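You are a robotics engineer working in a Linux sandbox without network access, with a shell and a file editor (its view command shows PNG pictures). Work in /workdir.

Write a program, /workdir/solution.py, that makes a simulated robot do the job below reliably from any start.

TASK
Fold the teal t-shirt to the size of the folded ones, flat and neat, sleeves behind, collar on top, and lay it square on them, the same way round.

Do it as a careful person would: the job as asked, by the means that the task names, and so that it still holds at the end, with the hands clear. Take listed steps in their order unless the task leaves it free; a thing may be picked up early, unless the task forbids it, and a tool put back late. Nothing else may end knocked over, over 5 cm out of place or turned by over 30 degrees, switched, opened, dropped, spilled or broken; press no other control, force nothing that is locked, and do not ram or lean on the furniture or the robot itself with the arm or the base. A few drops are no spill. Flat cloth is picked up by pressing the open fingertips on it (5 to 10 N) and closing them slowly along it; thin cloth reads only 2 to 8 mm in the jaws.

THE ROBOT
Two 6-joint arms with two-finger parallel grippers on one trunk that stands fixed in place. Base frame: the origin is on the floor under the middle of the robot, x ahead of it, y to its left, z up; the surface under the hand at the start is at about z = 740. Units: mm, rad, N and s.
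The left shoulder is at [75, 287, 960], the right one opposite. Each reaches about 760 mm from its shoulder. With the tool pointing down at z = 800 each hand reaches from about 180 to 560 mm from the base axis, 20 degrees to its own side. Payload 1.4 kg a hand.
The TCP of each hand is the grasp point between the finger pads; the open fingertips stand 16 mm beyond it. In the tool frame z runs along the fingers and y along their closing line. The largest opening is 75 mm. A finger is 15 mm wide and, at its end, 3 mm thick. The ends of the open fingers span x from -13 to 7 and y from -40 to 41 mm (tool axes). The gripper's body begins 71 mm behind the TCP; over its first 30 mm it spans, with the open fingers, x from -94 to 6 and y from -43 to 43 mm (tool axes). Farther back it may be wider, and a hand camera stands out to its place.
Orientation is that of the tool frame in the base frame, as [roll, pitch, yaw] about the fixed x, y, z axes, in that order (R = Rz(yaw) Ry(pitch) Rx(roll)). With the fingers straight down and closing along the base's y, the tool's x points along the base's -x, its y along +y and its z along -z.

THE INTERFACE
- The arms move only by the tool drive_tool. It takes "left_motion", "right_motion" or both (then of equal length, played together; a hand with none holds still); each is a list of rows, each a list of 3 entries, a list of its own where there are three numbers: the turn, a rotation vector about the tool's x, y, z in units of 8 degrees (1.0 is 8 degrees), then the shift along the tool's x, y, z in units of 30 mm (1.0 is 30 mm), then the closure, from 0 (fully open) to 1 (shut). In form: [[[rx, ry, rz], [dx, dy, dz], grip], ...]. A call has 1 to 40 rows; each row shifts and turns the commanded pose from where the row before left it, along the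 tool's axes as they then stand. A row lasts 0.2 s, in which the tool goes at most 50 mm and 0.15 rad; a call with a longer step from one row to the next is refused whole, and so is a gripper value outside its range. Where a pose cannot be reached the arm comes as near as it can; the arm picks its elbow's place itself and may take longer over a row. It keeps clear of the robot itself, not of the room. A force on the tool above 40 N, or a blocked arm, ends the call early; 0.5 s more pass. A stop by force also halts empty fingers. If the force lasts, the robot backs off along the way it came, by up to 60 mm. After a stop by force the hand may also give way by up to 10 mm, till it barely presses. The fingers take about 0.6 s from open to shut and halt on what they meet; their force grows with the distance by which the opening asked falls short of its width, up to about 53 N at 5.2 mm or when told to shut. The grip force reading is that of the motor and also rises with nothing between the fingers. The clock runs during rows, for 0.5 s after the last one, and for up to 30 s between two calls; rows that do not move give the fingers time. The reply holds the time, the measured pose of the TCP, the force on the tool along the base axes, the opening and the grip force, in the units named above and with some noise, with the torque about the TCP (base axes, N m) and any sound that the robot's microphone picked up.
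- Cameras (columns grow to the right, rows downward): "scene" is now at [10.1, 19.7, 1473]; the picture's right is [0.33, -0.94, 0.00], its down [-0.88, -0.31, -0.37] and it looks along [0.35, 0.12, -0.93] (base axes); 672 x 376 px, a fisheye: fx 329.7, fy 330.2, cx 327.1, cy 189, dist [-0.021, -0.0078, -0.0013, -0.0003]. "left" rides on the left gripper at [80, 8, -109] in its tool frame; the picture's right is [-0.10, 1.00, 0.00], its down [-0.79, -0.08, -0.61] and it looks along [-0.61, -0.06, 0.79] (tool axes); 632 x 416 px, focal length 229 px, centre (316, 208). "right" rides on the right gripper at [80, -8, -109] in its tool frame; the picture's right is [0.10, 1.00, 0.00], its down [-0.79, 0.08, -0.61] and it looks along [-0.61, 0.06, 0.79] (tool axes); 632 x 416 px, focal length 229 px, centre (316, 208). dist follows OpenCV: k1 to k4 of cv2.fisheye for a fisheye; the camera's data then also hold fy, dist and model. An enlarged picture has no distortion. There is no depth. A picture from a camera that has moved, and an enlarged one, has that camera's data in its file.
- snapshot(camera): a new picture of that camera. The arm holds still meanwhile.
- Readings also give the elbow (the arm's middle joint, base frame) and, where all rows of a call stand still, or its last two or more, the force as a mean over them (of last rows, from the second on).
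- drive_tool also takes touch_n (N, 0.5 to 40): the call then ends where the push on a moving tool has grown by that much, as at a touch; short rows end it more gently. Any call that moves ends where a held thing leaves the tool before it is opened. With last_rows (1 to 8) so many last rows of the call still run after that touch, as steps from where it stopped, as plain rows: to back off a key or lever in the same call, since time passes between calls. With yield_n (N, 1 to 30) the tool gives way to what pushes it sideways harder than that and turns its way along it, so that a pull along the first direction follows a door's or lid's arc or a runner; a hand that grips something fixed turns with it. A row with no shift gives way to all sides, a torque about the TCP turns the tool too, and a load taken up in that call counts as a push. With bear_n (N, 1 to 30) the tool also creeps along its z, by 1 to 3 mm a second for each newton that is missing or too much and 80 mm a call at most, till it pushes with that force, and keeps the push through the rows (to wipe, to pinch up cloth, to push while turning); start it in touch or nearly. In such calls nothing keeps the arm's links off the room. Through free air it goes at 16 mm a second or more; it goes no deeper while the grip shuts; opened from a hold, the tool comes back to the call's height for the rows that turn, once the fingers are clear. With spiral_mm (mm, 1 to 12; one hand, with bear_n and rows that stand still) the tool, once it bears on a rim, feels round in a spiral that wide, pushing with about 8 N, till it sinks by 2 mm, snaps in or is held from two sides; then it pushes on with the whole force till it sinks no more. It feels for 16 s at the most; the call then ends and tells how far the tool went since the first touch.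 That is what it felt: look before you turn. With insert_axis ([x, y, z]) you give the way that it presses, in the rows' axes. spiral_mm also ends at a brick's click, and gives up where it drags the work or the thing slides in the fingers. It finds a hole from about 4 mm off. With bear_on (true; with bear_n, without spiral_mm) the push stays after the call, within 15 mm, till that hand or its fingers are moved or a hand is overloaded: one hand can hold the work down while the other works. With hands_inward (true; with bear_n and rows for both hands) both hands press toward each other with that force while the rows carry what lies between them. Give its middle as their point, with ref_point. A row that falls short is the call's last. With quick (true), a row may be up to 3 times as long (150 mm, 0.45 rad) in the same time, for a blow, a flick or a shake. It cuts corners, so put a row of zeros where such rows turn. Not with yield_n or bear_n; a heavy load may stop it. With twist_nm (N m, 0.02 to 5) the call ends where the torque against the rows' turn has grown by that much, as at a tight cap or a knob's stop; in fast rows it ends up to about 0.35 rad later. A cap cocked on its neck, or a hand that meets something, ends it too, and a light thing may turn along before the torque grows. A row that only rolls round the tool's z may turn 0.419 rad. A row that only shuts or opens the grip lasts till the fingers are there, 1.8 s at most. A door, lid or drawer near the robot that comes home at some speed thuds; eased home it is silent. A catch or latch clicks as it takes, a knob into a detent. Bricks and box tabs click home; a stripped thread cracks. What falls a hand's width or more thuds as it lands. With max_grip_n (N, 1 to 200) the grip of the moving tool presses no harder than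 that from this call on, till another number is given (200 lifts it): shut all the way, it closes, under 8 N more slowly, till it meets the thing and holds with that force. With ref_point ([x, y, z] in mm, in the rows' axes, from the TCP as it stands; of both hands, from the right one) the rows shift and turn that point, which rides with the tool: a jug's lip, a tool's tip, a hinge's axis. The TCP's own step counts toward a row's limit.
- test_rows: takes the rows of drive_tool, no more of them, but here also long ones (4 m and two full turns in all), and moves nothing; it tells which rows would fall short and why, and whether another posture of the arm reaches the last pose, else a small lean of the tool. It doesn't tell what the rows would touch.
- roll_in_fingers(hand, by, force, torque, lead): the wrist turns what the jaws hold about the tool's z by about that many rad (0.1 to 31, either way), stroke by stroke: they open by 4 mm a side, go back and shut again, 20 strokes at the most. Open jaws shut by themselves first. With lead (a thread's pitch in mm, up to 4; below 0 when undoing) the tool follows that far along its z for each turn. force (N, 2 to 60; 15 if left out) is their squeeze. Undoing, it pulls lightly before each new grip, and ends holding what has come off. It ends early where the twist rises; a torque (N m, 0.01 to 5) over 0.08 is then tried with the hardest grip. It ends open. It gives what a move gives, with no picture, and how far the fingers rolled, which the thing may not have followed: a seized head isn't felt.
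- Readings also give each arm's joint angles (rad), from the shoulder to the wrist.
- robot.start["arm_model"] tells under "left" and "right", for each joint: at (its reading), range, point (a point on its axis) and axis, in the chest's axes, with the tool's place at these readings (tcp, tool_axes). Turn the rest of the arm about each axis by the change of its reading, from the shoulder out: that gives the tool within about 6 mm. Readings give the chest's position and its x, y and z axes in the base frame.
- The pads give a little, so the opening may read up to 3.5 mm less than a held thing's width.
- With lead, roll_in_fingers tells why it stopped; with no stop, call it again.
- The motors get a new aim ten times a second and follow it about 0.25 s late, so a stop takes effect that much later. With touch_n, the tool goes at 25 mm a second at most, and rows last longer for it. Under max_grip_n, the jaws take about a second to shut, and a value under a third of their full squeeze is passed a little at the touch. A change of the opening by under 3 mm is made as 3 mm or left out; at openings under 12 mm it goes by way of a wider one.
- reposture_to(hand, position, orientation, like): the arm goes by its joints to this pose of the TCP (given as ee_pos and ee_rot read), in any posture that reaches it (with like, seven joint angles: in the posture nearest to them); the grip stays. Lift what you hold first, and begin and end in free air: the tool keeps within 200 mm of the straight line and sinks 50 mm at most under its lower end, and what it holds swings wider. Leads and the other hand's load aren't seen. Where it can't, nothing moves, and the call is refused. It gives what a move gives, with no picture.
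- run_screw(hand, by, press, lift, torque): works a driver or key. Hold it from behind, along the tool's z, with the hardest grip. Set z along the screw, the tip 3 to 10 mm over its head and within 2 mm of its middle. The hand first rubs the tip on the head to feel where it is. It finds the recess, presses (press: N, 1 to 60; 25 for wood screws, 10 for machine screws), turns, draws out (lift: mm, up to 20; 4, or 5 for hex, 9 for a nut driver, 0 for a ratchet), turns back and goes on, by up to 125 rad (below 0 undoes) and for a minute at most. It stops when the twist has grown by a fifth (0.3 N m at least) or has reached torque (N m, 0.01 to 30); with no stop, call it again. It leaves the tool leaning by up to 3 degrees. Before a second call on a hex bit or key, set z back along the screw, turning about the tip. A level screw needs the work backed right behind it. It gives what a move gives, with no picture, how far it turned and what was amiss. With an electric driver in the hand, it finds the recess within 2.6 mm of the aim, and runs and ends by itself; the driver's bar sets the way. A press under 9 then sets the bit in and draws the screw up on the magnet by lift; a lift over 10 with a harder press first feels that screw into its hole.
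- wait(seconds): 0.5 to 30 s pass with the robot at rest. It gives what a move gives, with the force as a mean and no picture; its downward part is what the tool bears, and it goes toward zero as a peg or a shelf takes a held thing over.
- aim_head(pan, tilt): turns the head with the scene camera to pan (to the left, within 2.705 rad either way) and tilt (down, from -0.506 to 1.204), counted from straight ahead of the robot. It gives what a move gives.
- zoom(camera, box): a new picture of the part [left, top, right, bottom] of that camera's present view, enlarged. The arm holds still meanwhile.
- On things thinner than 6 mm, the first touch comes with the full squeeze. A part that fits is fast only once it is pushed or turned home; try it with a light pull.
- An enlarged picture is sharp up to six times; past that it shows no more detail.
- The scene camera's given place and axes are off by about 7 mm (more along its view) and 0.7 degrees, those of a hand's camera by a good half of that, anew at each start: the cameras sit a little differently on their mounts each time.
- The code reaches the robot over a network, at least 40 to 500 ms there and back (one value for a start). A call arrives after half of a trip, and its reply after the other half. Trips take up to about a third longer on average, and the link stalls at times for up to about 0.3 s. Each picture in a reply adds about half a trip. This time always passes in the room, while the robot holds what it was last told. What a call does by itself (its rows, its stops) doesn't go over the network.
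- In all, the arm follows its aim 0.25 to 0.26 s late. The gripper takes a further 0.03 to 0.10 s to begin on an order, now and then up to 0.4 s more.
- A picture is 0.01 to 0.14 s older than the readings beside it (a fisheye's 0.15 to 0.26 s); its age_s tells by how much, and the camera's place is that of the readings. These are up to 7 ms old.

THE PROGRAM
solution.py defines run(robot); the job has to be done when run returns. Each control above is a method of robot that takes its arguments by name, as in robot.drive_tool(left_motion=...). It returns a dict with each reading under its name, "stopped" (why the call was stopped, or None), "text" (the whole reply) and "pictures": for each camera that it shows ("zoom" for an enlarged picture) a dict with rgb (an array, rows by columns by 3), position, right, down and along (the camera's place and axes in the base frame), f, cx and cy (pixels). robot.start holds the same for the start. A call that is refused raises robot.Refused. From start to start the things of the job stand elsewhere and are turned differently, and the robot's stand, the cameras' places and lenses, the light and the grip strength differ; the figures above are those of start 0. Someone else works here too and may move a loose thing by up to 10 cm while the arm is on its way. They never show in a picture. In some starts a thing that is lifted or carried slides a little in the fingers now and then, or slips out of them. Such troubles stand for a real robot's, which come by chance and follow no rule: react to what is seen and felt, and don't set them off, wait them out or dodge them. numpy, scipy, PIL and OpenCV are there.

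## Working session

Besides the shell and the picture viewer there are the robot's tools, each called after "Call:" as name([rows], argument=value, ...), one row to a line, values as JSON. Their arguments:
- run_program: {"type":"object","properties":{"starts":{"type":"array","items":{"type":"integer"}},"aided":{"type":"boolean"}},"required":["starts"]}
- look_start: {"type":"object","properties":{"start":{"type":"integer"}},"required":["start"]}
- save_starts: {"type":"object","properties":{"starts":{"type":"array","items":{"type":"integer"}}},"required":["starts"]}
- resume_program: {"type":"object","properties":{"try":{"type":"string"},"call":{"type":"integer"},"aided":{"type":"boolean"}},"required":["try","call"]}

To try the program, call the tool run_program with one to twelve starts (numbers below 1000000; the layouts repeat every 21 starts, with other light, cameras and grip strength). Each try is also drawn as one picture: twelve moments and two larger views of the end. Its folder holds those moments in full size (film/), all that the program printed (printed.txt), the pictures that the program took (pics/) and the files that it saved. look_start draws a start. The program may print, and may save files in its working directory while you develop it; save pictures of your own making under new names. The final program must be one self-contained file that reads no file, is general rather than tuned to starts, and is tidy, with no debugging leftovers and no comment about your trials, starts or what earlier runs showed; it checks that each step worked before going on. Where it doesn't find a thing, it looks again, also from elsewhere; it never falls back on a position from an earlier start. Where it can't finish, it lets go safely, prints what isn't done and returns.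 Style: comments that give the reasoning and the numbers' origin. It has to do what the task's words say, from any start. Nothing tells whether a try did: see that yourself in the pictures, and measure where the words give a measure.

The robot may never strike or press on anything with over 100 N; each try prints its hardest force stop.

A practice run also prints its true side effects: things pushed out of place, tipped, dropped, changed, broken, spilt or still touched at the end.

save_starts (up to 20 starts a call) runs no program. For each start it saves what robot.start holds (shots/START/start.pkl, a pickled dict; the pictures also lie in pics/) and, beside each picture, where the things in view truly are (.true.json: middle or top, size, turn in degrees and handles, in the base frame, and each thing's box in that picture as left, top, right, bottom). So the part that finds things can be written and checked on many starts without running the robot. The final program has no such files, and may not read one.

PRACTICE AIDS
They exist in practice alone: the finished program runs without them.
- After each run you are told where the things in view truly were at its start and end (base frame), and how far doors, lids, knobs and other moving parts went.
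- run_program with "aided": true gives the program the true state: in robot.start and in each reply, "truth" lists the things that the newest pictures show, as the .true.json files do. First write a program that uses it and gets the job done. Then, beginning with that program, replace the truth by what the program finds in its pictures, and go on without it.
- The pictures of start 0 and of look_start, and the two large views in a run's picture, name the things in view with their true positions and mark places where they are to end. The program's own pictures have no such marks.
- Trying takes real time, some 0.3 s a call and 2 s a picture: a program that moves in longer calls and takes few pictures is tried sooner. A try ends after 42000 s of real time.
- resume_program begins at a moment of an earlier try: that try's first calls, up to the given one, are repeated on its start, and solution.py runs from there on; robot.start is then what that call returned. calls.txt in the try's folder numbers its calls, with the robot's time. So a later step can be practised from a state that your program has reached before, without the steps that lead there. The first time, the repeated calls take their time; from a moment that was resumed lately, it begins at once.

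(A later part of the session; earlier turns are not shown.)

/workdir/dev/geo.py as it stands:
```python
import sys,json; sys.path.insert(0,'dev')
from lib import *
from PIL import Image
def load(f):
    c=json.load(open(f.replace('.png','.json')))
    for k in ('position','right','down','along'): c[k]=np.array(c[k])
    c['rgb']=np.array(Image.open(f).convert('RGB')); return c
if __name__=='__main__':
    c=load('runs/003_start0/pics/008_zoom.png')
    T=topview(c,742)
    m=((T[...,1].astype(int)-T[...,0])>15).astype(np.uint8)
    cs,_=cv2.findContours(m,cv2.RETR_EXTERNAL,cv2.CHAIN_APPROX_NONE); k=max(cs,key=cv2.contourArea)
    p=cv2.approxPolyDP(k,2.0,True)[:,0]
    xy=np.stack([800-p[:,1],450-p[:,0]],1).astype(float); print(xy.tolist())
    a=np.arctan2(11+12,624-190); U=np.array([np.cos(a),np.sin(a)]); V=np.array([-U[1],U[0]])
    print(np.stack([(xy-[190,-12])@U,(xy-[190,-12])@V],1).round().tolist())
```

```bash
cd /workdir; cat runs/039_start679/log.txt | cut -c1-230 | tail -70; cat dev/stage.py
```

```text
[40 t=73] swing | l 293,89,767 a6,1,-37 e5,-1,-5 F0,0,1 w29.9 | r 584,169,764 a-6,32,35 e-9,-8,-18 F-3,-2,1 w29.8
[41 t=74] swing | l 294,87,823 a5,3,-39 e5,-2,-6 F-0,-1,-1 w29.9 | r 592,175,818 a-5,34,37 e-2,-3,-20 F-0,-0,-2 w29.8
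[42 t=80] travel | l 291,438,873 a1,-0,-1 e1,-2,-7 F1,0,0 w29.9 | r 268,-621,898 a-30,-1,-2 e-2,-1,18 F2,-4,1 w29.8
PIC roll_over
  frame 1 [261.2  43.8   0. ] 0.4 165.0 v [-59. 165.] [-72. 165.] [-76. 201.]
[44 t=84] travel | l 303,-3,801 a-0,-0,1 e-4,4,-0 F-1,0,2 w40.0
   reg [-2.5  0.7 -0.5] [-2.4 -2.8 -0.9]
[46 t=86] pinch | l 307,-4,756 a-0,0,1 e1,3,-4 F-3,3,1 w40.0
[47 t=86] settle | l 306,-7,755 a0,0,0 e0,3,-5 F-3,2,1 w40.0
[48 t=88] pinch* | l 305,-7,744 a0,-0,0 e0,0,0 F0,1,13 w40.0
[49 t=92] pinch* | l 303,-6,744 a1,-1,0 e0,0,0 F-1,2,10 w2.4
[49 t=92] PINCH | l 303,-6,746 a1,-1,0 e0,0,0 F-1,2,10 w2.4
[50 t=95] hold_right_edge | l 302,-2,747 a6,5,-36 e-1,4,-13 F1,-1,-2 w2.4
[51 t=100] travel | r 621,-27,791 a2,28,2 e-7,-6,-10 F0,0,2 w39.8
   reg [15.6  9.9  7.3] [ 3.4 -2.  -0. ]
[53 t=101] pinch | r 616,-26,752 a2,35,-0 e-7,-5,-8 F-0,0,4 w39.8
[54 t=102] settle | r 626,-22,752 a2,38,0 e-4,-6,-8 F-0,-0,4 w39.8
[55 t=103] settle | r 626,-22,752 a2,38,0 e-1,-6,-8 F2,2,5 w39.6
[56 t=105] pinch* | r 632,-20,751 a1,38,1 e0,0,0 F-6,-4,7 w39.6
[57 t=109] pinch* | r 640,-13,750 a2,40,2 e0,0,0 F-1,2,11 w2.7
[57 t=109] PINCH | r 640,-13,746 a2,40,2 e0,0,0 F-1,2,11 w2.7
[58 t=113] swing | l 304,-238,813 a3,7,-40 e3,-4,-1 F-1,4,0 w2.4 | r 621,-256,806 a-5,18,10 e-7,-7,-8 F6,0,-1 w2.7
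[59 t=114] settle | l 305,-233,814 a5,6,-38 e6,-4,-1 F-2,3,0 w2.4 | r 622,-251,812 a-4,19,11 e-14,-10,-10 F6,-0,0 w2.7
[60 t=118] swing | l 301,9,787 a6,5,-38 e-0,2,-7 F-1,1,0 w2.4 | r 617,11,781 a-8,23,25 e-12,-12,-13 F0,0,2 w2.7
[61 t=119] settle | l 306,4,793 a4,7,-39 e4,-1,-8 F-1,-2,-2 w2.4 | r 624,21,784 a-8,26,28 e-17,-13,-23 F6,2,-1 w2.7
[62 t=120] swing | l 306,3,794 a4,6,-39 e4,-1,-7 F-1,-0,-1 w30.4 | r 626,22,784 a-8,26,28 e-14,-12,-23 F0,0,0 w29.8
[63 t=122] swing | l 303,54,780 a5,5,-38 e0,-0,-9 F2,-1,-2 w30.4 | r 629,75,777 a-9,31,32 e-11,-8,-18 F-0,-1,1 w29.8
[64 t=123] swing | l 309,50,840 a2,8,-40 e7,-4,-6 F0,0,-1 w30.4 | r 637,79,831 a-9,33,34 e-4,-5,-21 F6,3,-1 w29.8
[65 t=129] travel | l 287,435,868 a1,1,-1 e-3,-5,-12 F1,1,-0 w30.4 | r 270,-622,906 a-30,-2,-3 e0,-2,26 F2,-4,0 w29.8
  pile [ 459.6 -282.4    0. ] -12.2 [228.8 187.2]
PIC see_strip
  strip [695.6 -36.2   0. ] 0.6 v [-77.  78.] [-82.  82.] [-84.  84.] [-85.  86.] [-84.  85.] sun [[-129.2   -4.3]]
[68 t=133] travel | r 449,-291,833 a-11,-3,-3 e-10,-9,11 F-1,-0,-0 w75.0
[69 t=134] slide | r 450,-292,805 a-11,-3,-3 e-10,-9,11 F-1,1,1 w75.0
[70 t=136] slide* | r 450,-293,784 a-12,-2,-3 e0,0,0 F1,-0,7 w75.0
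[71 t=138] slide* | r 449,-242,780 a-3,0,-1 e0,0,0 F-0,-4,10 w74.6
[72 t=139] slide | r 454,-239,815 a-3,1,-0 e4,3,-10 F-0,1,-0 w75.0
[73 t=142] travel | r 271,-618,867 a-31,-1,0 e1,2,-13 F-1,1,-1 w75.0
  pile [ 457.2 -232.3    0. ] -4.1 [230.  187.4]
  pile [ 457.  -230.8    0. ] -5.2 [229.  187.8]
PIC see_strip
  strip [695.6 -36.1   0. ] 0.6 v [-77.  78.] [-81.  82.] [-85.  84.] [-85.  86.] [-84.  85.] sun [[-129.2   -4.3]]
[77 t=148] travel | l 458,17,802 a-89,34,1 e1,-1,-0 F-0,1,1 w68.3 | r 455,-92,799 a-89,-16,-1 e-3,3,-3 F-0,1,1 w68.0
   reg [-11.3   8.8   8.3] [ 0.5 -6.   2.2]
   reg [7.1 0.8 2. ] [ 3.1 -2.8 -1.7]
[80 t=150] pinch | l 461,20,760 a-88,34,2 e4,-3,-1 F-4,1,1 w68.3 | r 459,-90,760 a-89,-17,0 e1,7,-1 F-4,-1,0 w68.0
[81 t=151] settle | l 459,22,760 a-90,34,0 e6,-3,-1 F-4,2,0 w68.3 | r 458,-96,758 a-89,-15,0 e1,9,-3 F0,1,-0 w68.0
[82 t=152] pinch* | l 458,9,750 a-91,35,1 e0,0,0 F-3,2,9 w68.3 | r 457,-92,743 a-89,-15,0 e0,0,0 F-2,-2,10 w67.8
[83 t=159] pinch* | l 465,-8,748 a-91,38,2 e0,0,0 F0,3,12 w6.3 | r 461,-82,741 a-90,-18,0 e0,0,0 F-2,-1,11 w7.1
[83 t=159] PINCH | l 465,-8,747 a-91,38,2 e0,0,0 F0,3,12 w6.3
[83 t=159] PINCH | r 461,-82,747 a-90,-18,0 e0,0,0 F-2,-1,11 w7.1
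[84 t=160] lay | l 448,13,780 a-89,32,2 e-14,9,-17 F4,-2,-1 w6.1 | r 459,-100,785 a-90,-13,4 e-5,-6,-12 F3,1,-2 w7.1
[85 t=162] lay | l 464,12,912 a-89,49,13 e-5,4,-19 F3,-2,1 w6.1 | r 462,-99,911 a-89,-30,16 e-3,0,-15 F3,1,-1 w7.0
[86 t=164] lay | l 465,4,1032 a-90,51,26 e1,-7,-17 F-0,1,-2 w6.0 | r 463,-94,1033 a-88,-31,29 e-2,9,-13 F-0,0,-2 w7.0
PIC on_hold
[88 t=166] lay | l 507,-49,1032 a-92,51,27 e2,-8,-17 F-4,2,-3 w6.0 | r 505,-160,1037 a-90,-31,29 e0,5,-7 F-4,0,-2 w7.0
[89 t=168] lay | l 547,-112,1012 a-94,50,32 e-8,-3,-36 F0,-1,-1 w5.4 | r 549,-221,1037 a-92,-31,30 e-1,10,-1 F-4,2,-1 w7.0
    ! left hand out of reach, approached as far as the arm can: row 1 (row 1: the arm is stretched; short by 9.0 mm and 0.035 rad)
[90 t=169] lay | l 560,-120,1027 a-94,52,37 e0,0,0 F-1,0,-1 w5.4 | r 554,-233,1034 a-92,-31,29 e0,0,0 F-4,3,-2 w7.0
Beginning a step anew: a move was cut short.
[91 t=173] let_go | l 439,-124,774 a-92,46,39 e13,-3,15 F-2,6,8 w5.4 | r 431,-222,789 a-94,-39,35 e15,11,30 F-5,-7,22 w6.8
[92 t=179] let_go | l 432,-118,760 a-93,44,37 e6,3,1 F0,0,1 w30.4 | r 437,-221,794 a-94,-39,37 e21,12,35 F-1,-5,20 w28.7
[93 t=180] let_go | l 433,-93,810 a-92,44,37 e7,2,1 F2,-2,-2 w30.4
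[94 t=181] let_go | r 420,-258,811 a-92,-31,30 e4,-0,2 F1,0,-1 w29.8
[95 t=187] travel | l 296,445,884 a-0,1,1 e6,5,4 F2,1,0 w30.4 | r 276,-620,879 a-30,-0,1 e6,-0,-1 F2,-3,-1 w29.8
[103 t=193] let_go | l 296,444,884 a-0,1,1 e6,4,4 F1,-0,-1 w30.4 | r 275,-620,879 a-30,-0,1 e5,-0,-1 F1,-3,-0 w29.8
[104 t=194] let_go | l 298,469,933 a1,1,1 e8,4,3 F-1,-0,-0 w30.4
[105 t=195] let_go | r 280,-649,929 a-30,1,-0 e10,-4,-1 F-2,3,-0 w29.8
[106 t=196] travel | l 289,442,891 a-1,-0,1 e-1,2,11 F0,1,0 w30.4 | r 272,-619,877 a-29,-1,1 e2,1,-3 F3,-3,-0 w29.8
Not done: fold the shirt in half onto the pile (the pile of folded shirts isn't found); tidying up (the pile of folded shirts isn't found).
import sys,glob,os,re; sys.path.insert(0,'dev')
from geo import load,project
import numpy as np, cv2
# usage: stage.py run cols scale tags z half : crops of the zooms that the log marks 'PIC tag n'
run,cols,sc=sys.argv[1],int(sys.argv[2]),float(sys.argv[3]); tags=sys.argv[4].split(','); z=float(sys.argv[5]); hx,hy=eval(sys.argv[6])
ims=[]
for d in sorted(glob.glob(f'runs/{run}*'),key=lambda d:(d[5:8],int(d.split('start')[1]))):
    fs=sorted(glob.glob(d+'/pics/*zoom.png')); names=re.findall(r'PIC (\S+)',open(d+'/log.txt').read())
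    for t in tags:
        t,_,i=t.partition(':'); ks=[k for k,n in enumerate(names) if n==t and k<len(fs)]
        if not ks or (i not in ('','*') and not -len(ks)<=int(i)<len(ks)): continue
        for w in (ks if i=='*' else [ks[int(i or -1)]]):
            c=load(fs[w])
            def tv(x0,x1,y0,y1,sc):
                X,Y=np.meshgrid(np.arange(x1,x0,-1/sc),np.arange(y1,y0,-1/sc),indexing='ij')
                uv=project(c,np.stack([X,Y,X*0+z],-1)).astype(np.float32)
                return cv2.remap(c['rgb'],uv[...,0],uv[...,1],cv2.INTER_LINEAR),X,Y
            im,X,Y=tv(150,800,-750,500,.3); m=im[...,1].astype(int)+im[...,2]>2.4*im[...,0]+10
            if not m.any(): continue
            x,y=round(np.percentile(X[m],[1,99]).mean()),round(np.percentile(Y[m],[1,99]).mean()); g=np.percentile(im[m][:,1],70)
            im=tv(x-hx,x+hx,y-hy,y+hy,sc)[0][:int(2*hx*sc)-1,:int(2*hy*sc)-1]; im=np.ascontiguousarray((255*(im/255.)**(np.log(.55)/np.log(g/255))).astype(np.uint8))
            cv2.putText(im,d[5:].replace('start','')+' '+t+os.path.basename(fs[w])[:3],(3,14),0,.45,(255,0,0),1); ims.append(im)
while len(ims)%cols: ims.append(ims[0]*0)
S=np.vstack([np.hstack(ims[i:i+cols]) for i in range(0,len(ims),cols)]); cv2.imwrite('pics/sheet.png',S[...,::-1]); print(S.shape)
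```

```bash
cd /workdir; python3 dev/stage.py 039 6 0.9 'roll_over,see_strip' 746 '(270,190)'; cp pics/sheet.png pics/a.png; python3 dev/stage.py 039 6 0.95 'align:*,faults' 795 '(175,170)'
```

```text
(1940, 2046, 3)
(1324, 1932, 3)
```

View /workdir/pics/a.png

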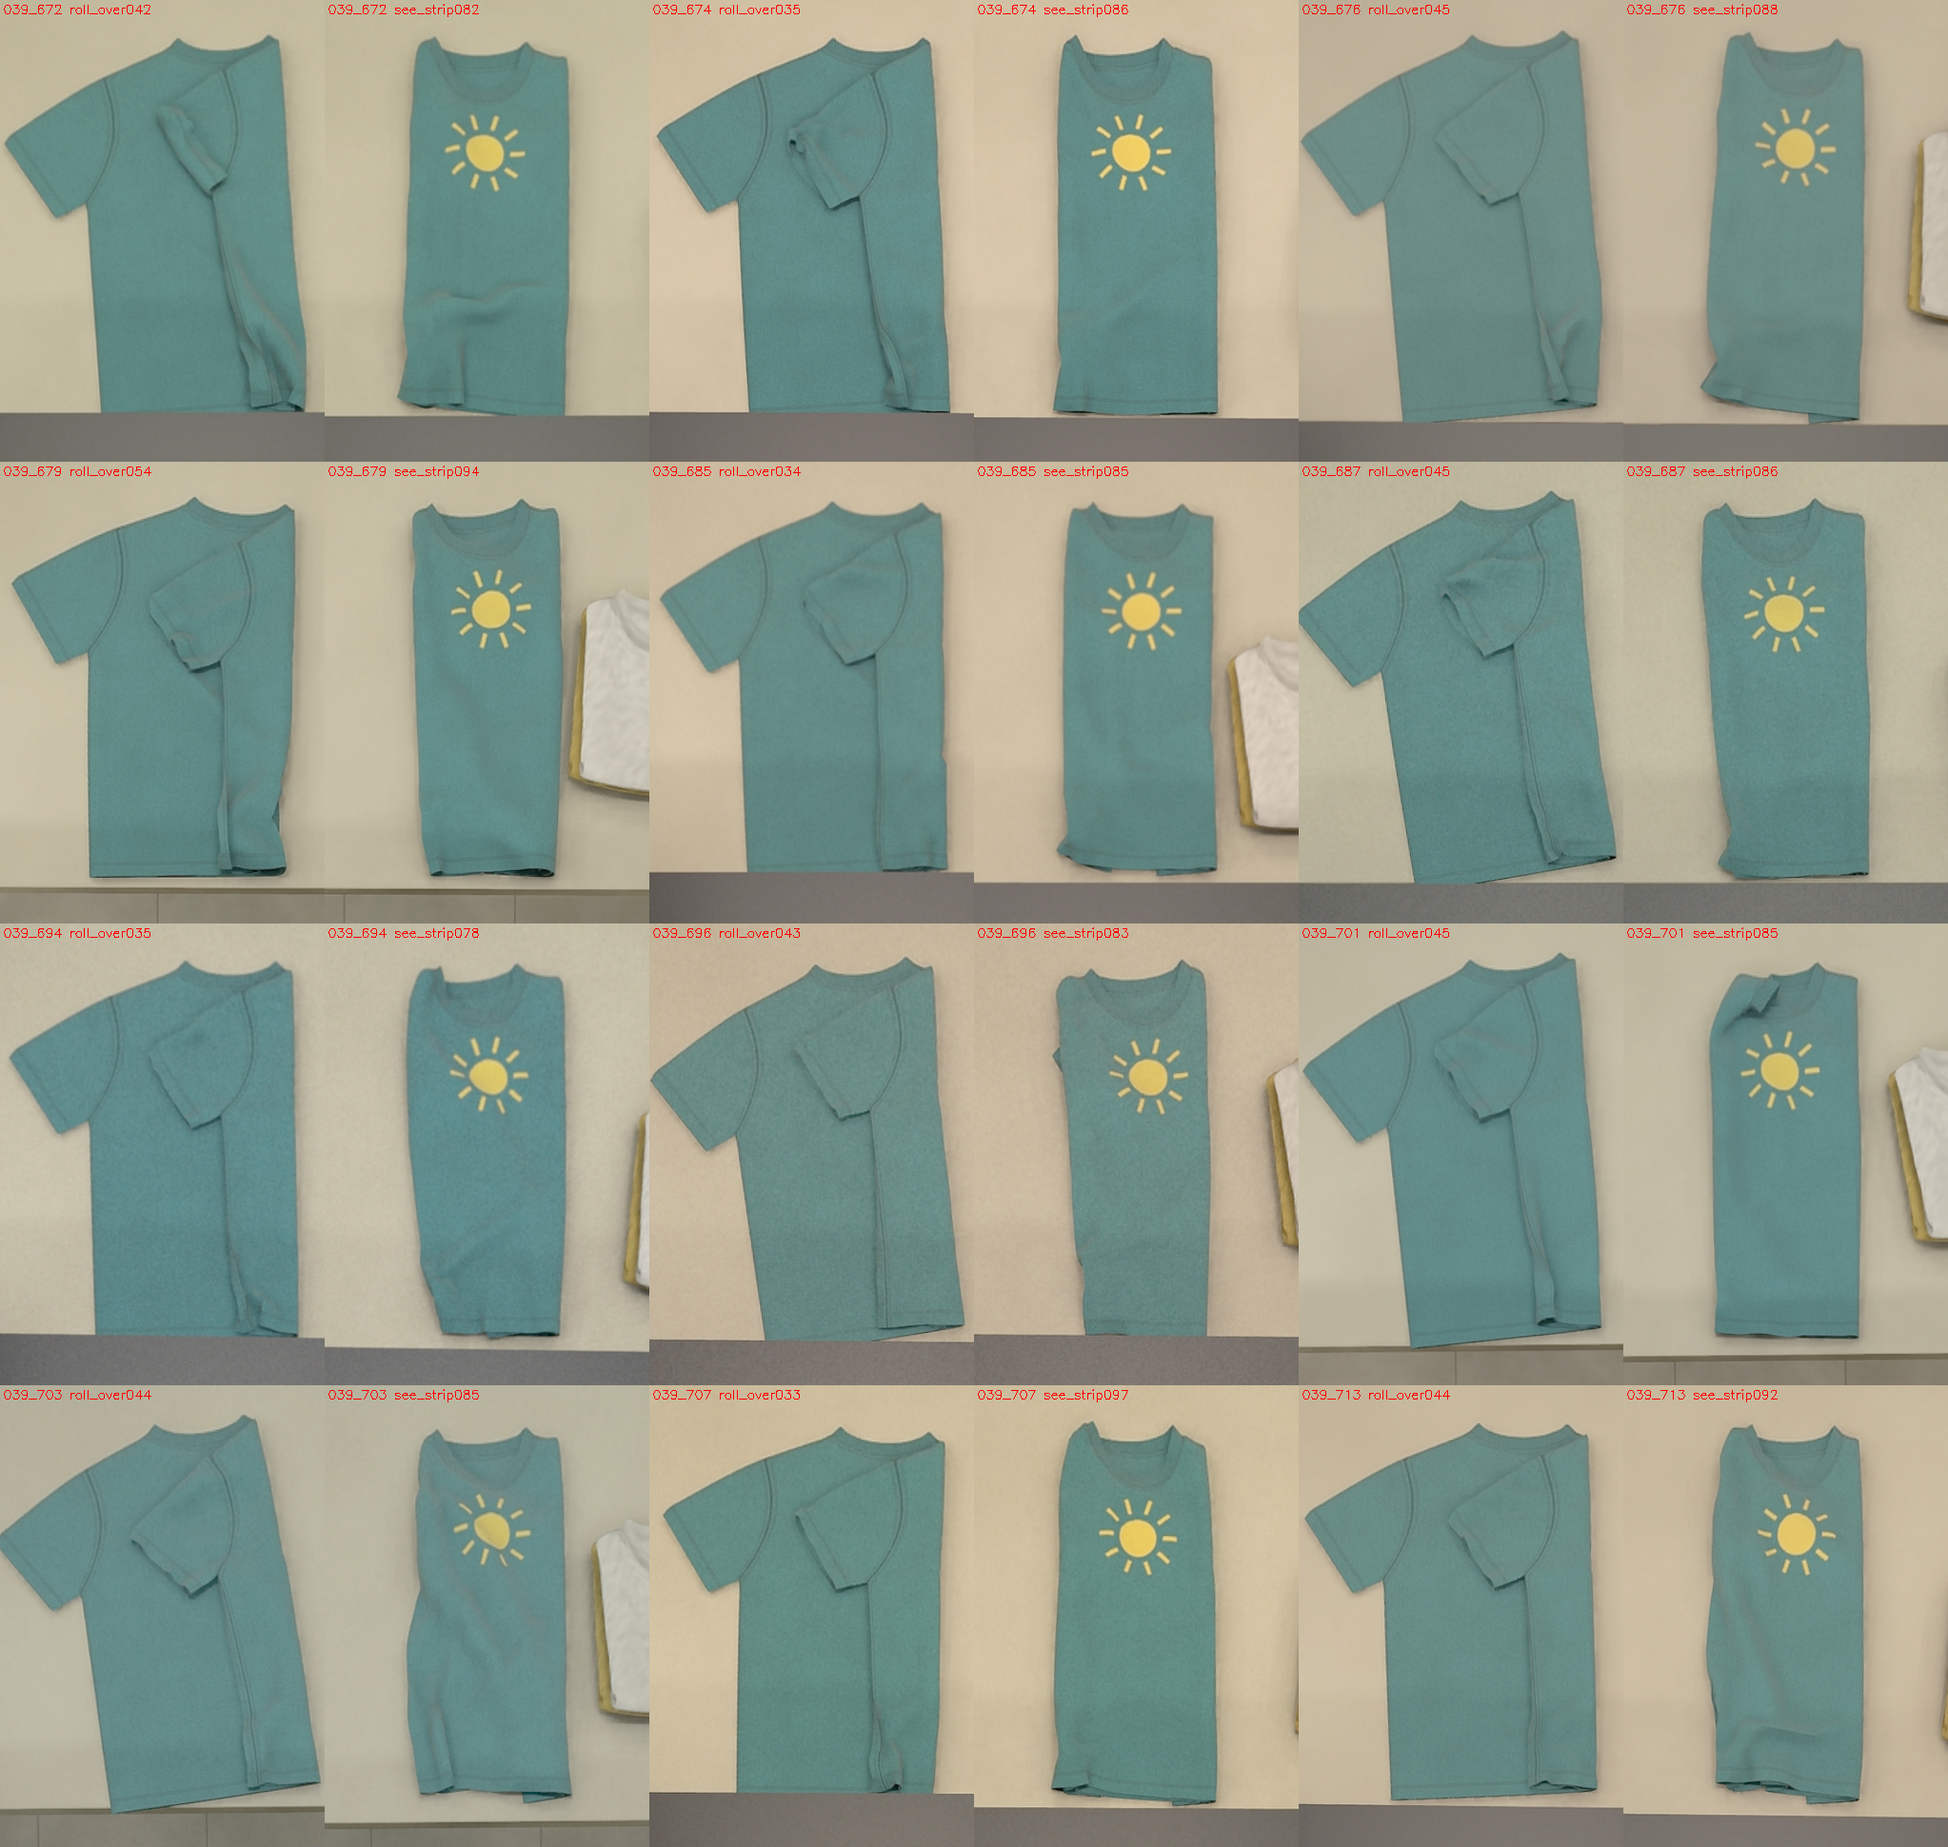

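View /workdir/pics/sheet.png

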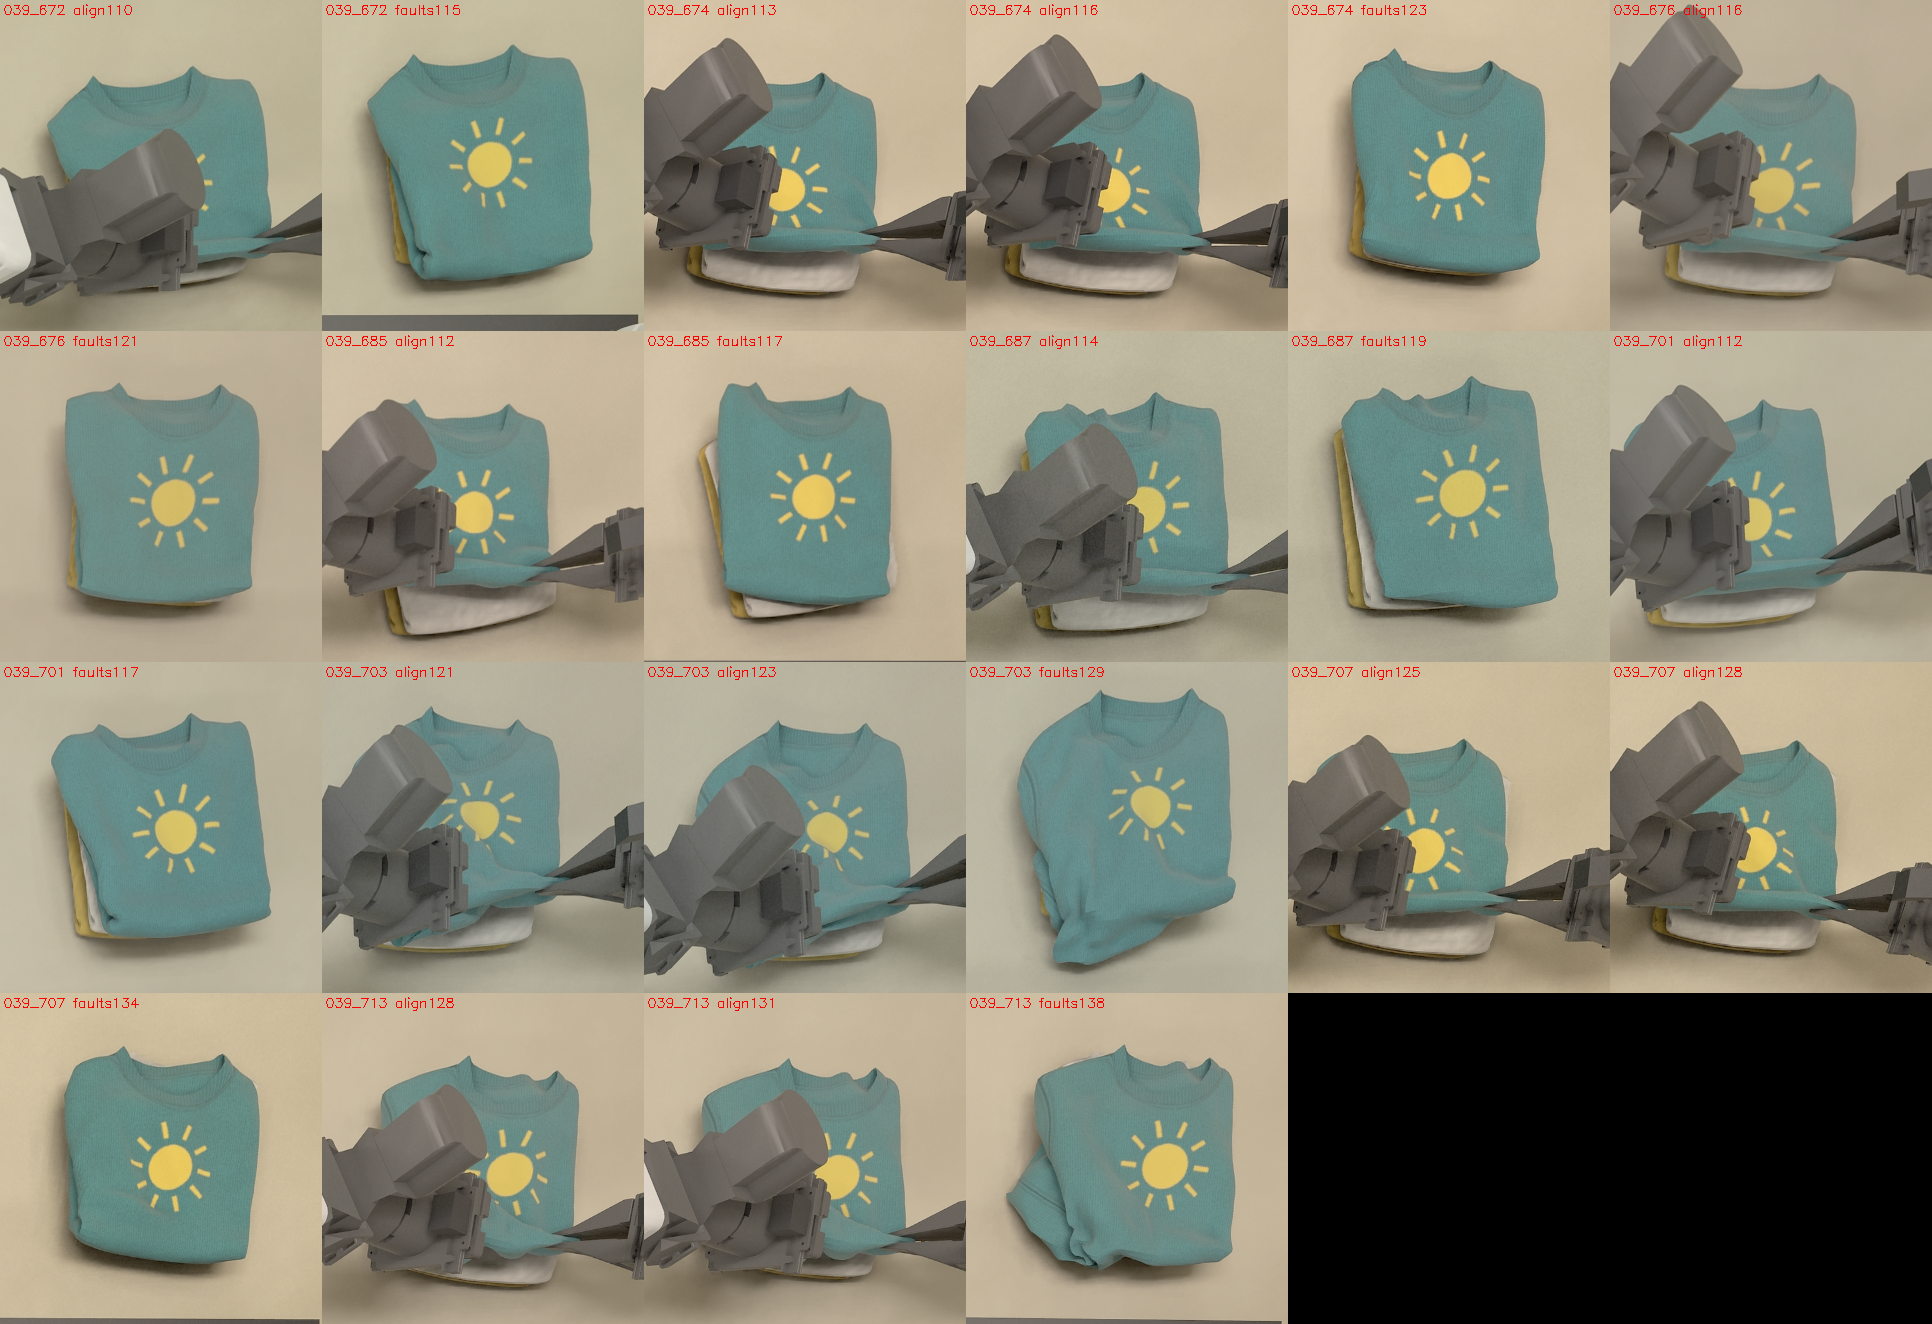

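```bash
cd /workdir; for d in runs/038* runs/039*; do echo "== $d"; awk '/PIC roll_over/{f=1} f&&/hold_right_edge/{exit} f' $d/log.txt | grep -v PIC | cut -c1-150; done
```

```text
== runs/038_start681
  frame 1 [244.9 -15.6   0. ] 7.6 166.0 v [-62. 166.] [-69. 167.] [-71. 206.]
[35 t=79] travel | l 296,-67,795 a7,1,-1 e-0,-4,-6 F-1,0,1 w40.3
   reg [ 6.3 18.   5.4] [2.2 1.5 4.2]
[37 t=81] pinch | l 297,-66,755 a8,0,-0 e0,-3,-5 F-1,0,3 w40.3
[38 t=82] settle | l 298,-66,754 a8,0,-0 e1,-6,-6 F-3,3,4 w40.3
[39 t=84] settle | l 298,-65,754 a7,0,-1 e3,-8,-6 F-4,3,3 w40.3
[40 t=86] pinch* | l 298,-65,753 a7,-0,-0 e0,0,0 F1,-2,10 w40.0
[41 t=90] pinch* | l 295,-60,752 a7,-1,0 e0,0,0 F-2,2,10 w3.3
[41 t=90] PINCH | l 295,-60,746 a7,-1,0 e0,0,0 F-2,2,10 w3.3
== runs/038_start691
  frame 1 [220.3 -45.1   0. ] 10.9 165.4 v [-64. 166.] [-71. 166.] [-81. 137.]
[34 t=68] travel | l 274,-91,798 a11,1,0 e-1,1,-3 F-1,-0,1 w40.2
   reg [0.8 9.4 2.2] [ 0.9 -0.4 -2.4]
[36 t=70] pinch | l 278,-89,753 a11,0,0 e3,3,-7 F-3,2,1 w40.2
[37 t=71] settle | l 278,-93,753 a11,-1,-0 e5,1,-7 F-3,4,2 w40.2
[38 t=71] settle | l 276,-94,753 a11,-1,-0 e6,-1,-7 F-0,1,1 w40.2
[39 t=73] pinch* | l 274,-94,749 a11,-2,-0 e0,0,0 F1,1,10 w40.2
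[40 t=78] pinch* | l 269,-89,750 a11,-3,1 e0,0,0 F-2,3,10 w3.2
[40 t=78] PINCH | l 269,-89,746 a11,-3,1 e0,0,0 F-2,3,10 w3.2
== runs/039_start672
  frame 1 [204.6 -58.6   0. ] 4.0 165.4 v [-76. 166.] [-71. 166.] [-71. 172.]
[34 t=76] travel | l 255,-122,797 a3,1,1 e0,2,-4 F-0,0,1 w39.8
   reg [ -9.5 -10.    6.7] [-0.9 -0.  -1.4]
[36 t=78] pinch | l 259,-123,755 a5,-3,1 e4,0,-5 F-1,1,1 w39.8
[37 t=79] settle | l 257,-124,754 a4,-5,-0 e6,-0,-6 F-0,1,2 w39.8
[38 t=81] pinch* | l 254,-125,752 a4,-6,-0 e0,0,0 F1,2,10 w39.8
[39 t=85] pinch* | l 250,-122,752 a4,-7,-0 e0,0,0 F2,-0,10 w3.4
[39 t=85] PINCH | l 250,-122,746 a4,-7,-0 e0,0,0 F2,-0,10 w3.4
== runs/039_start674
  frame 1 [197.1 -34.3   0. ] 3.2 165.2 v [-69. 166.] [-70. 165.] [-70. 177.]
[30 t=56] travel | l 244,-92,797 a3,0,0 e-2,1,-4 F-0,0,1 w40.3
   reg [-7.7 11.7  3.2] [ 0.4 -1.1 -0.6]
[32 t=57] pinch | l 248,-93,755 a4,-3,0 e2,0,-5 F-0,0,1 w40.3
[33 t=58] settle | l 248,-95,754 a3,-4,-0 e4,-2,-6 F-3,4,2 w40.3
[34 t=59] settle | l 247,-94,754 a3,-4,-0 e5,-4,-6 F2,-1,2 w40.3
[35 t=60] pinch* | l 244,-94,752 a3,-5,-0 e0,0,0 F-1,3,8 w40.3
[36 t=65] pinch* | l 240,-92,751 a3,-6,0 e0,0,0 F-0,3,9 w3.1
[36 t=65] PINCH | l 240,-92,746 a3,-6,0 e0,0,0 F-0,3,9 w3.1
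== runs/039_start676
  frame 1 [203.2  49.2   0. ] 5.0 164.7 v [-68. 165.] [-76. 165.] [-76. 197.]
[36 t=74] travel | l 253,-7,799 a4,1,-0 e-0,0,-2 F-0,1,0 w40.1
   reg [-5.6 -2.9  5.4] [-0.7 -2.9 -1.9]
[38 t=75] pinch | l 258,-8,756 a4,-1,-0 e4,-1,-4 F-3,2,0 w40.1
[39 t=76] settle | l 257,-9,755 a5,-3,-1 e7,-4,-5 F-2,3,2 w40.1
[40 t=77] settle | l 253,-8,754 a5,-3,-0 e6,-5,-6 F-1,2,2 w40.1
[41 t=78] pinch* | l 252,-8,751 a5,-4,0 e0,0,0 F2,0,12 w39.9
[42 t=82] pinch* | l 248,-4,750 a5,-5,1 e0,0,0 F0,3,10 w3.6
[42 t=82] PINCH | l 248,-4,746 a5,-5,1 e0,0,0 F0,3,10 w3.6
== runs/039_start679
  frame 1 [261.2  43.8   0. ] 0.4 165.0 v [-59. 165.] [-72. 165.] [-76. 201.]
[44 t=84] travel | l 303,-3,801 a-0,-0,1 e-4,4,-0 F-1,0,2 w40.0
   reg [-2.5  0.7 -0.5] [-2.4 -2.8 -0.9]
[46 t=86] pinch | l 307,-4,756 a-0,0,1 e1,3,-4 F-3,3,1 w40.0
[47 t=86] settle | l 306,-7,755 a0,0,0 e0,3,-5 F-3,2,1 w40.0
[48 t=88] pinch* | l 305,-7,744 a0,-0,0 e0,0,0 F0,1,13 w40.0
[49 t=92] pinch* | l 303,-6,744 a1,-1,0 e0,0,0 F-1,2,10 w2.4
[49 t=92] PINCH | l 303,-6,746 a1,-1,0 e0,0,0 F-1,2,10 w2.4
== runs/039_start685
  frame 1 [187.5  44.6   0. ] 2.3 163.1 v [-70. 164.] [-74. 163.] [-78. 170.]
[27 t=60] travel | l 234,-17,795 a2,1,-1 e-1,-1,-6 F-1,1,1 w40.3
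   reg [-11.1   1.8   5.6] [1.9 0.2 1.5]
[29 t=62] pinch | l 240,-17,753 a3,-6,0 e4,-1,-7 F-2,3,3 w40.3
[30 t=63] settle | l 238,-18,753 a2,-7,-0 e6,-3,-7 F-1,3,4 w40.3
[31 t=64] settle | l 235,-17,753 a2,-8,-0 e5,-4,-7 F2,-2,5 w40.3
[32 t=66] pinch* | l 235,-17,752 a2,-8,-0 e0,0,0 F1,-0,9 w40.3
[33 t=79] pinch* | l 230,-14,752 a2,-9,0 e0,0,0 F2,0,10 w4.7
[33 t=79] PINCH | l 230,-14,746 a2,-9,0 e0,0,0 F2,0,10 w4.7
== runs/039_start687
  frame 1 [213.1 -55.8   0. ] 9.1 165.5 v [-72. 166.] [-74. 166.] [-87. 181.]
[36 t=74] travel | l 268,-114,795 a9,1,-1 e1,-2,-6 F-0,1,0 w40.3
   reg [-5.3  8.8  7.3] [ 3.   1.6 -0. ]
[38 t=76] pinch | l 272,-113,756 a10,-4,0 e4,-1,-4 F1,-0,7 w40.3
[39 t=76] settle | l 270,-114,756 a9,-5,-0 e6,-3,-4 F1,4,6 w40.3
[40 t=77] settle | l 270,-114,756 a9,-6,-1 e7,-5,-4 F2,0,9 w40.3
[41 t=79] pinch* | l 269,-114,755 a9,-6,-1 e0,0,0 F3,0,10 w40.3
[42 t=84] pinch* | l 265,-112,755 a9,-7,-0 e0,0,0 F2,-0,10 w3.2
[42 t=84] PINCH | l 265,-112,746 a9,-7,-0 e0,0,0 F2,-0,10 w3.2
== runs/039_start694
  frame 1 [194.7  11.2   0. ] 1.7 164.3 v [-72. 165.] [-74. 164.] [-76. 178.]
[27 t=78] travel | l 242,-53,796 a1,1,-0 e-0,-1,-5 F0,0,1 w40.1
   reg [-4.2  8.5  7.9] [ 2.7 -1.   0.4]
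[29 t=80] pinch | l 248,-54,754 a2,-6,0 e6,-2,-6 F-1,3,4 w40.1
[30 t=81] settle | l 244,-54,754 a1,-8,-1 e7,-5,-6 F0,0,5 w40.1
[31 t=82] settle | l 242,-54,754 a1,-8,-0 e6,-7,-6 F-0,1,5 w40.1
[32 t=84] pinch* | l 242,-54,753 a1,-8,-1 e0,0,0 F1,1,10 w40.1
[33 t=93] pinch* | l 235,-51,753 a1,-10,-0 e0,0,0 F1,1,10 w2.4
[33 t=93] PINCH | l 235,-51,746 a1,-10,-0 e0,0,0 F1,1,10 w2.4
== runs/039_start696
  frame 1 [225.1 -52.9   0. ] 8.1 164.1 v [-69. 165.] [-74. 164.] [-88. 163.]
[35 t=74] travel | l 279,-106,798 a8,1,-0 e0,0,-3 F-1,1,1 w39.8
   reg [14.  11.6  3.3] [ 2.1  0.3 -0.6]
[37 t=75] pinch | l 286,-106,756 a9,-2,0 e7,0,-4 F0,0,1 w39.8
[38 t=76] settle | l 281,-109,754 a8,-4,-1 e10,-2,-6 F-1,3,4 w39.8
[39 t=77] settle | l 279,-109,754 a8,-5,-1 e10,-4,-6 F-1,3,4 w39.8
[40 t=79] pinch* | l 277,-109,753 a8,-6,-1 e0,0,0 F1,-1,10 w39.8
[41 t=83] pinch* | l 272,-105,752 a8,-7,0 e0,0,0 F2,1,10 w2.0
[41 t=83] PINCH | l 272,-105,746 a8,-7,0 e0,0,0 F2,1,10 w2.0
== runs/039_start701
  frame 1 [248.2 -11.8   0. ] 6.0 164.5 v [-61. 165.] [-69. 165.] [-72. 197.]
[36 t=72] travel | l 298,-61,797 a5,0,-1 e-1,-1,-4 F-1,-0,2 w40.3
   reg [-2.   4.5  7.6] [ 3.6 -0.7  2.4]
[38 t=73] pinch | l 301,-62,756 a6,1,0 e2,-2,-4 F-0,-0,1 w40.3
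[39 t=74] settle | l 301,-63,755 a6,0,-1 e4,-6,-5 F4,-3,6 w40.3
[40 t=74] settle | l 300,-63,755 a6,0,-1 e6,-8,-5 F-0,2,6 w40.3
[41 t=76] pinch* | l 300,-63,753 a6,0,-1 e0,0,0 F-1,1,10 w40.3
[42 t=85] pinch* | l 296,-58,753 a5,-1,0 e0,0,0 F-1,2,10 w4.2
[42 t=85] PINCH | l 296,-58,746 a5,-1,0 e0,0,0 F-1,2,10 w4.2
== runs/039_start703
  frame 1 [259.2  49.8   0. ] 7.8 163.4 v [-81. 164.] [-78. 164.] [-69. 193.]
[35 t=80] travel | l 313,-19,799 a7,0,-0 e-1,-2,-2 F0,0,0 w40.3
   reg [ 0.3 -4.2  3.8] [-1.5 -2.8  0.9]
[37 t=82] pinch | l 316,-19,754 a8,1,-0 e2,-2,-6 F-3,2,-0 w40.3
[38 t=82] settle | l 318,-20,754 a8,1,-1 e6,-6,-6 F-3,2,1 w40.3
[39 t=83] settle | l 313,-17,754 a8,-0,-0 e6,-6,-6 F-1,-1,1 w40.3
[40 t=85] pinch* | l 310,-16,747 a8,-1,0 e0,0,0 F1,-1,12 w40.3
[41 t=94] pinch* | l 307,-13,747 a8,-2,1 e0,0,0 F1,1,9 w2.0
[41 t=94] PINCH | l 307,-13,746 a8,-2,1 e0,0,0 F1,1,9 w2.0
== runs/039_start707
  frame 1 [194.3  28.4   0. ] -1.0 161.9 v [-69. 161.] [-71. 162.] [-73. 169.]
[27 t=62] travel | l 237,-34,797 a-1,-0,-0 e-1,-1,-4 F0,1,1 w40.3
   reg [2.4 4.3 0.3] [ 0.2 -3.1 -2.5]
[29 t=63] pinch | l 239,-35,754 a-1,1,0 e1,-1,-6 F-1,1,1 w40.3
[30 t=65] pinch* | l 238,-36,745 a-1,0,-0 e0,0,0 F1,1,12 w40.3
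[31 t=73] pinch* | l 236,-31,746 a-1,-0,1 e0,0,0 F1,-0,10 w4.3
[31 t=73] PINCH | l 236,-31,746 a-1,-0,1 e0,0,0 F1,-0,10 w4.3
== runs/039_start713
  frame 1 [199.7   7.7   0. ] 2.0 162.4 v [-78. 163.] [-80. 163.] [-80. 181.]
[35 t=74] travel | l 244,-61,795 a1,1,0 e-3,0,-6 F-0,0,1 w40.3
   reg [-15.7  -1.4   2.8] [-2.  -1.8  1.6]
[37 t=76] pinch | l 248,-61,752 a2,-1,0 e1,-0,-8 F-2,3,0 w40.3
[38 t=76] settle | l 250,-64,752 a2,-2,-1 e4,-3,-8 F-3,3,2 w40.3
[39 t=77] settle | l 248,-62,752 a2,-3,-0 e5,-4,-8 F-2,3,1 w40.3
[40 t=79] pinch* | l 245,-62,748 a2,-3,-0 e0,0,0 F4,-3,12 w40.0
[41 t=83] pinch* | l 243,-57,749 a1,-4,1 e0,0,0 F1,0,10 w2.2
[41 t=83] PINCH | l 243,-57,746 a1,-4,1 e0,0,0 F1,0,10 w2.2
```

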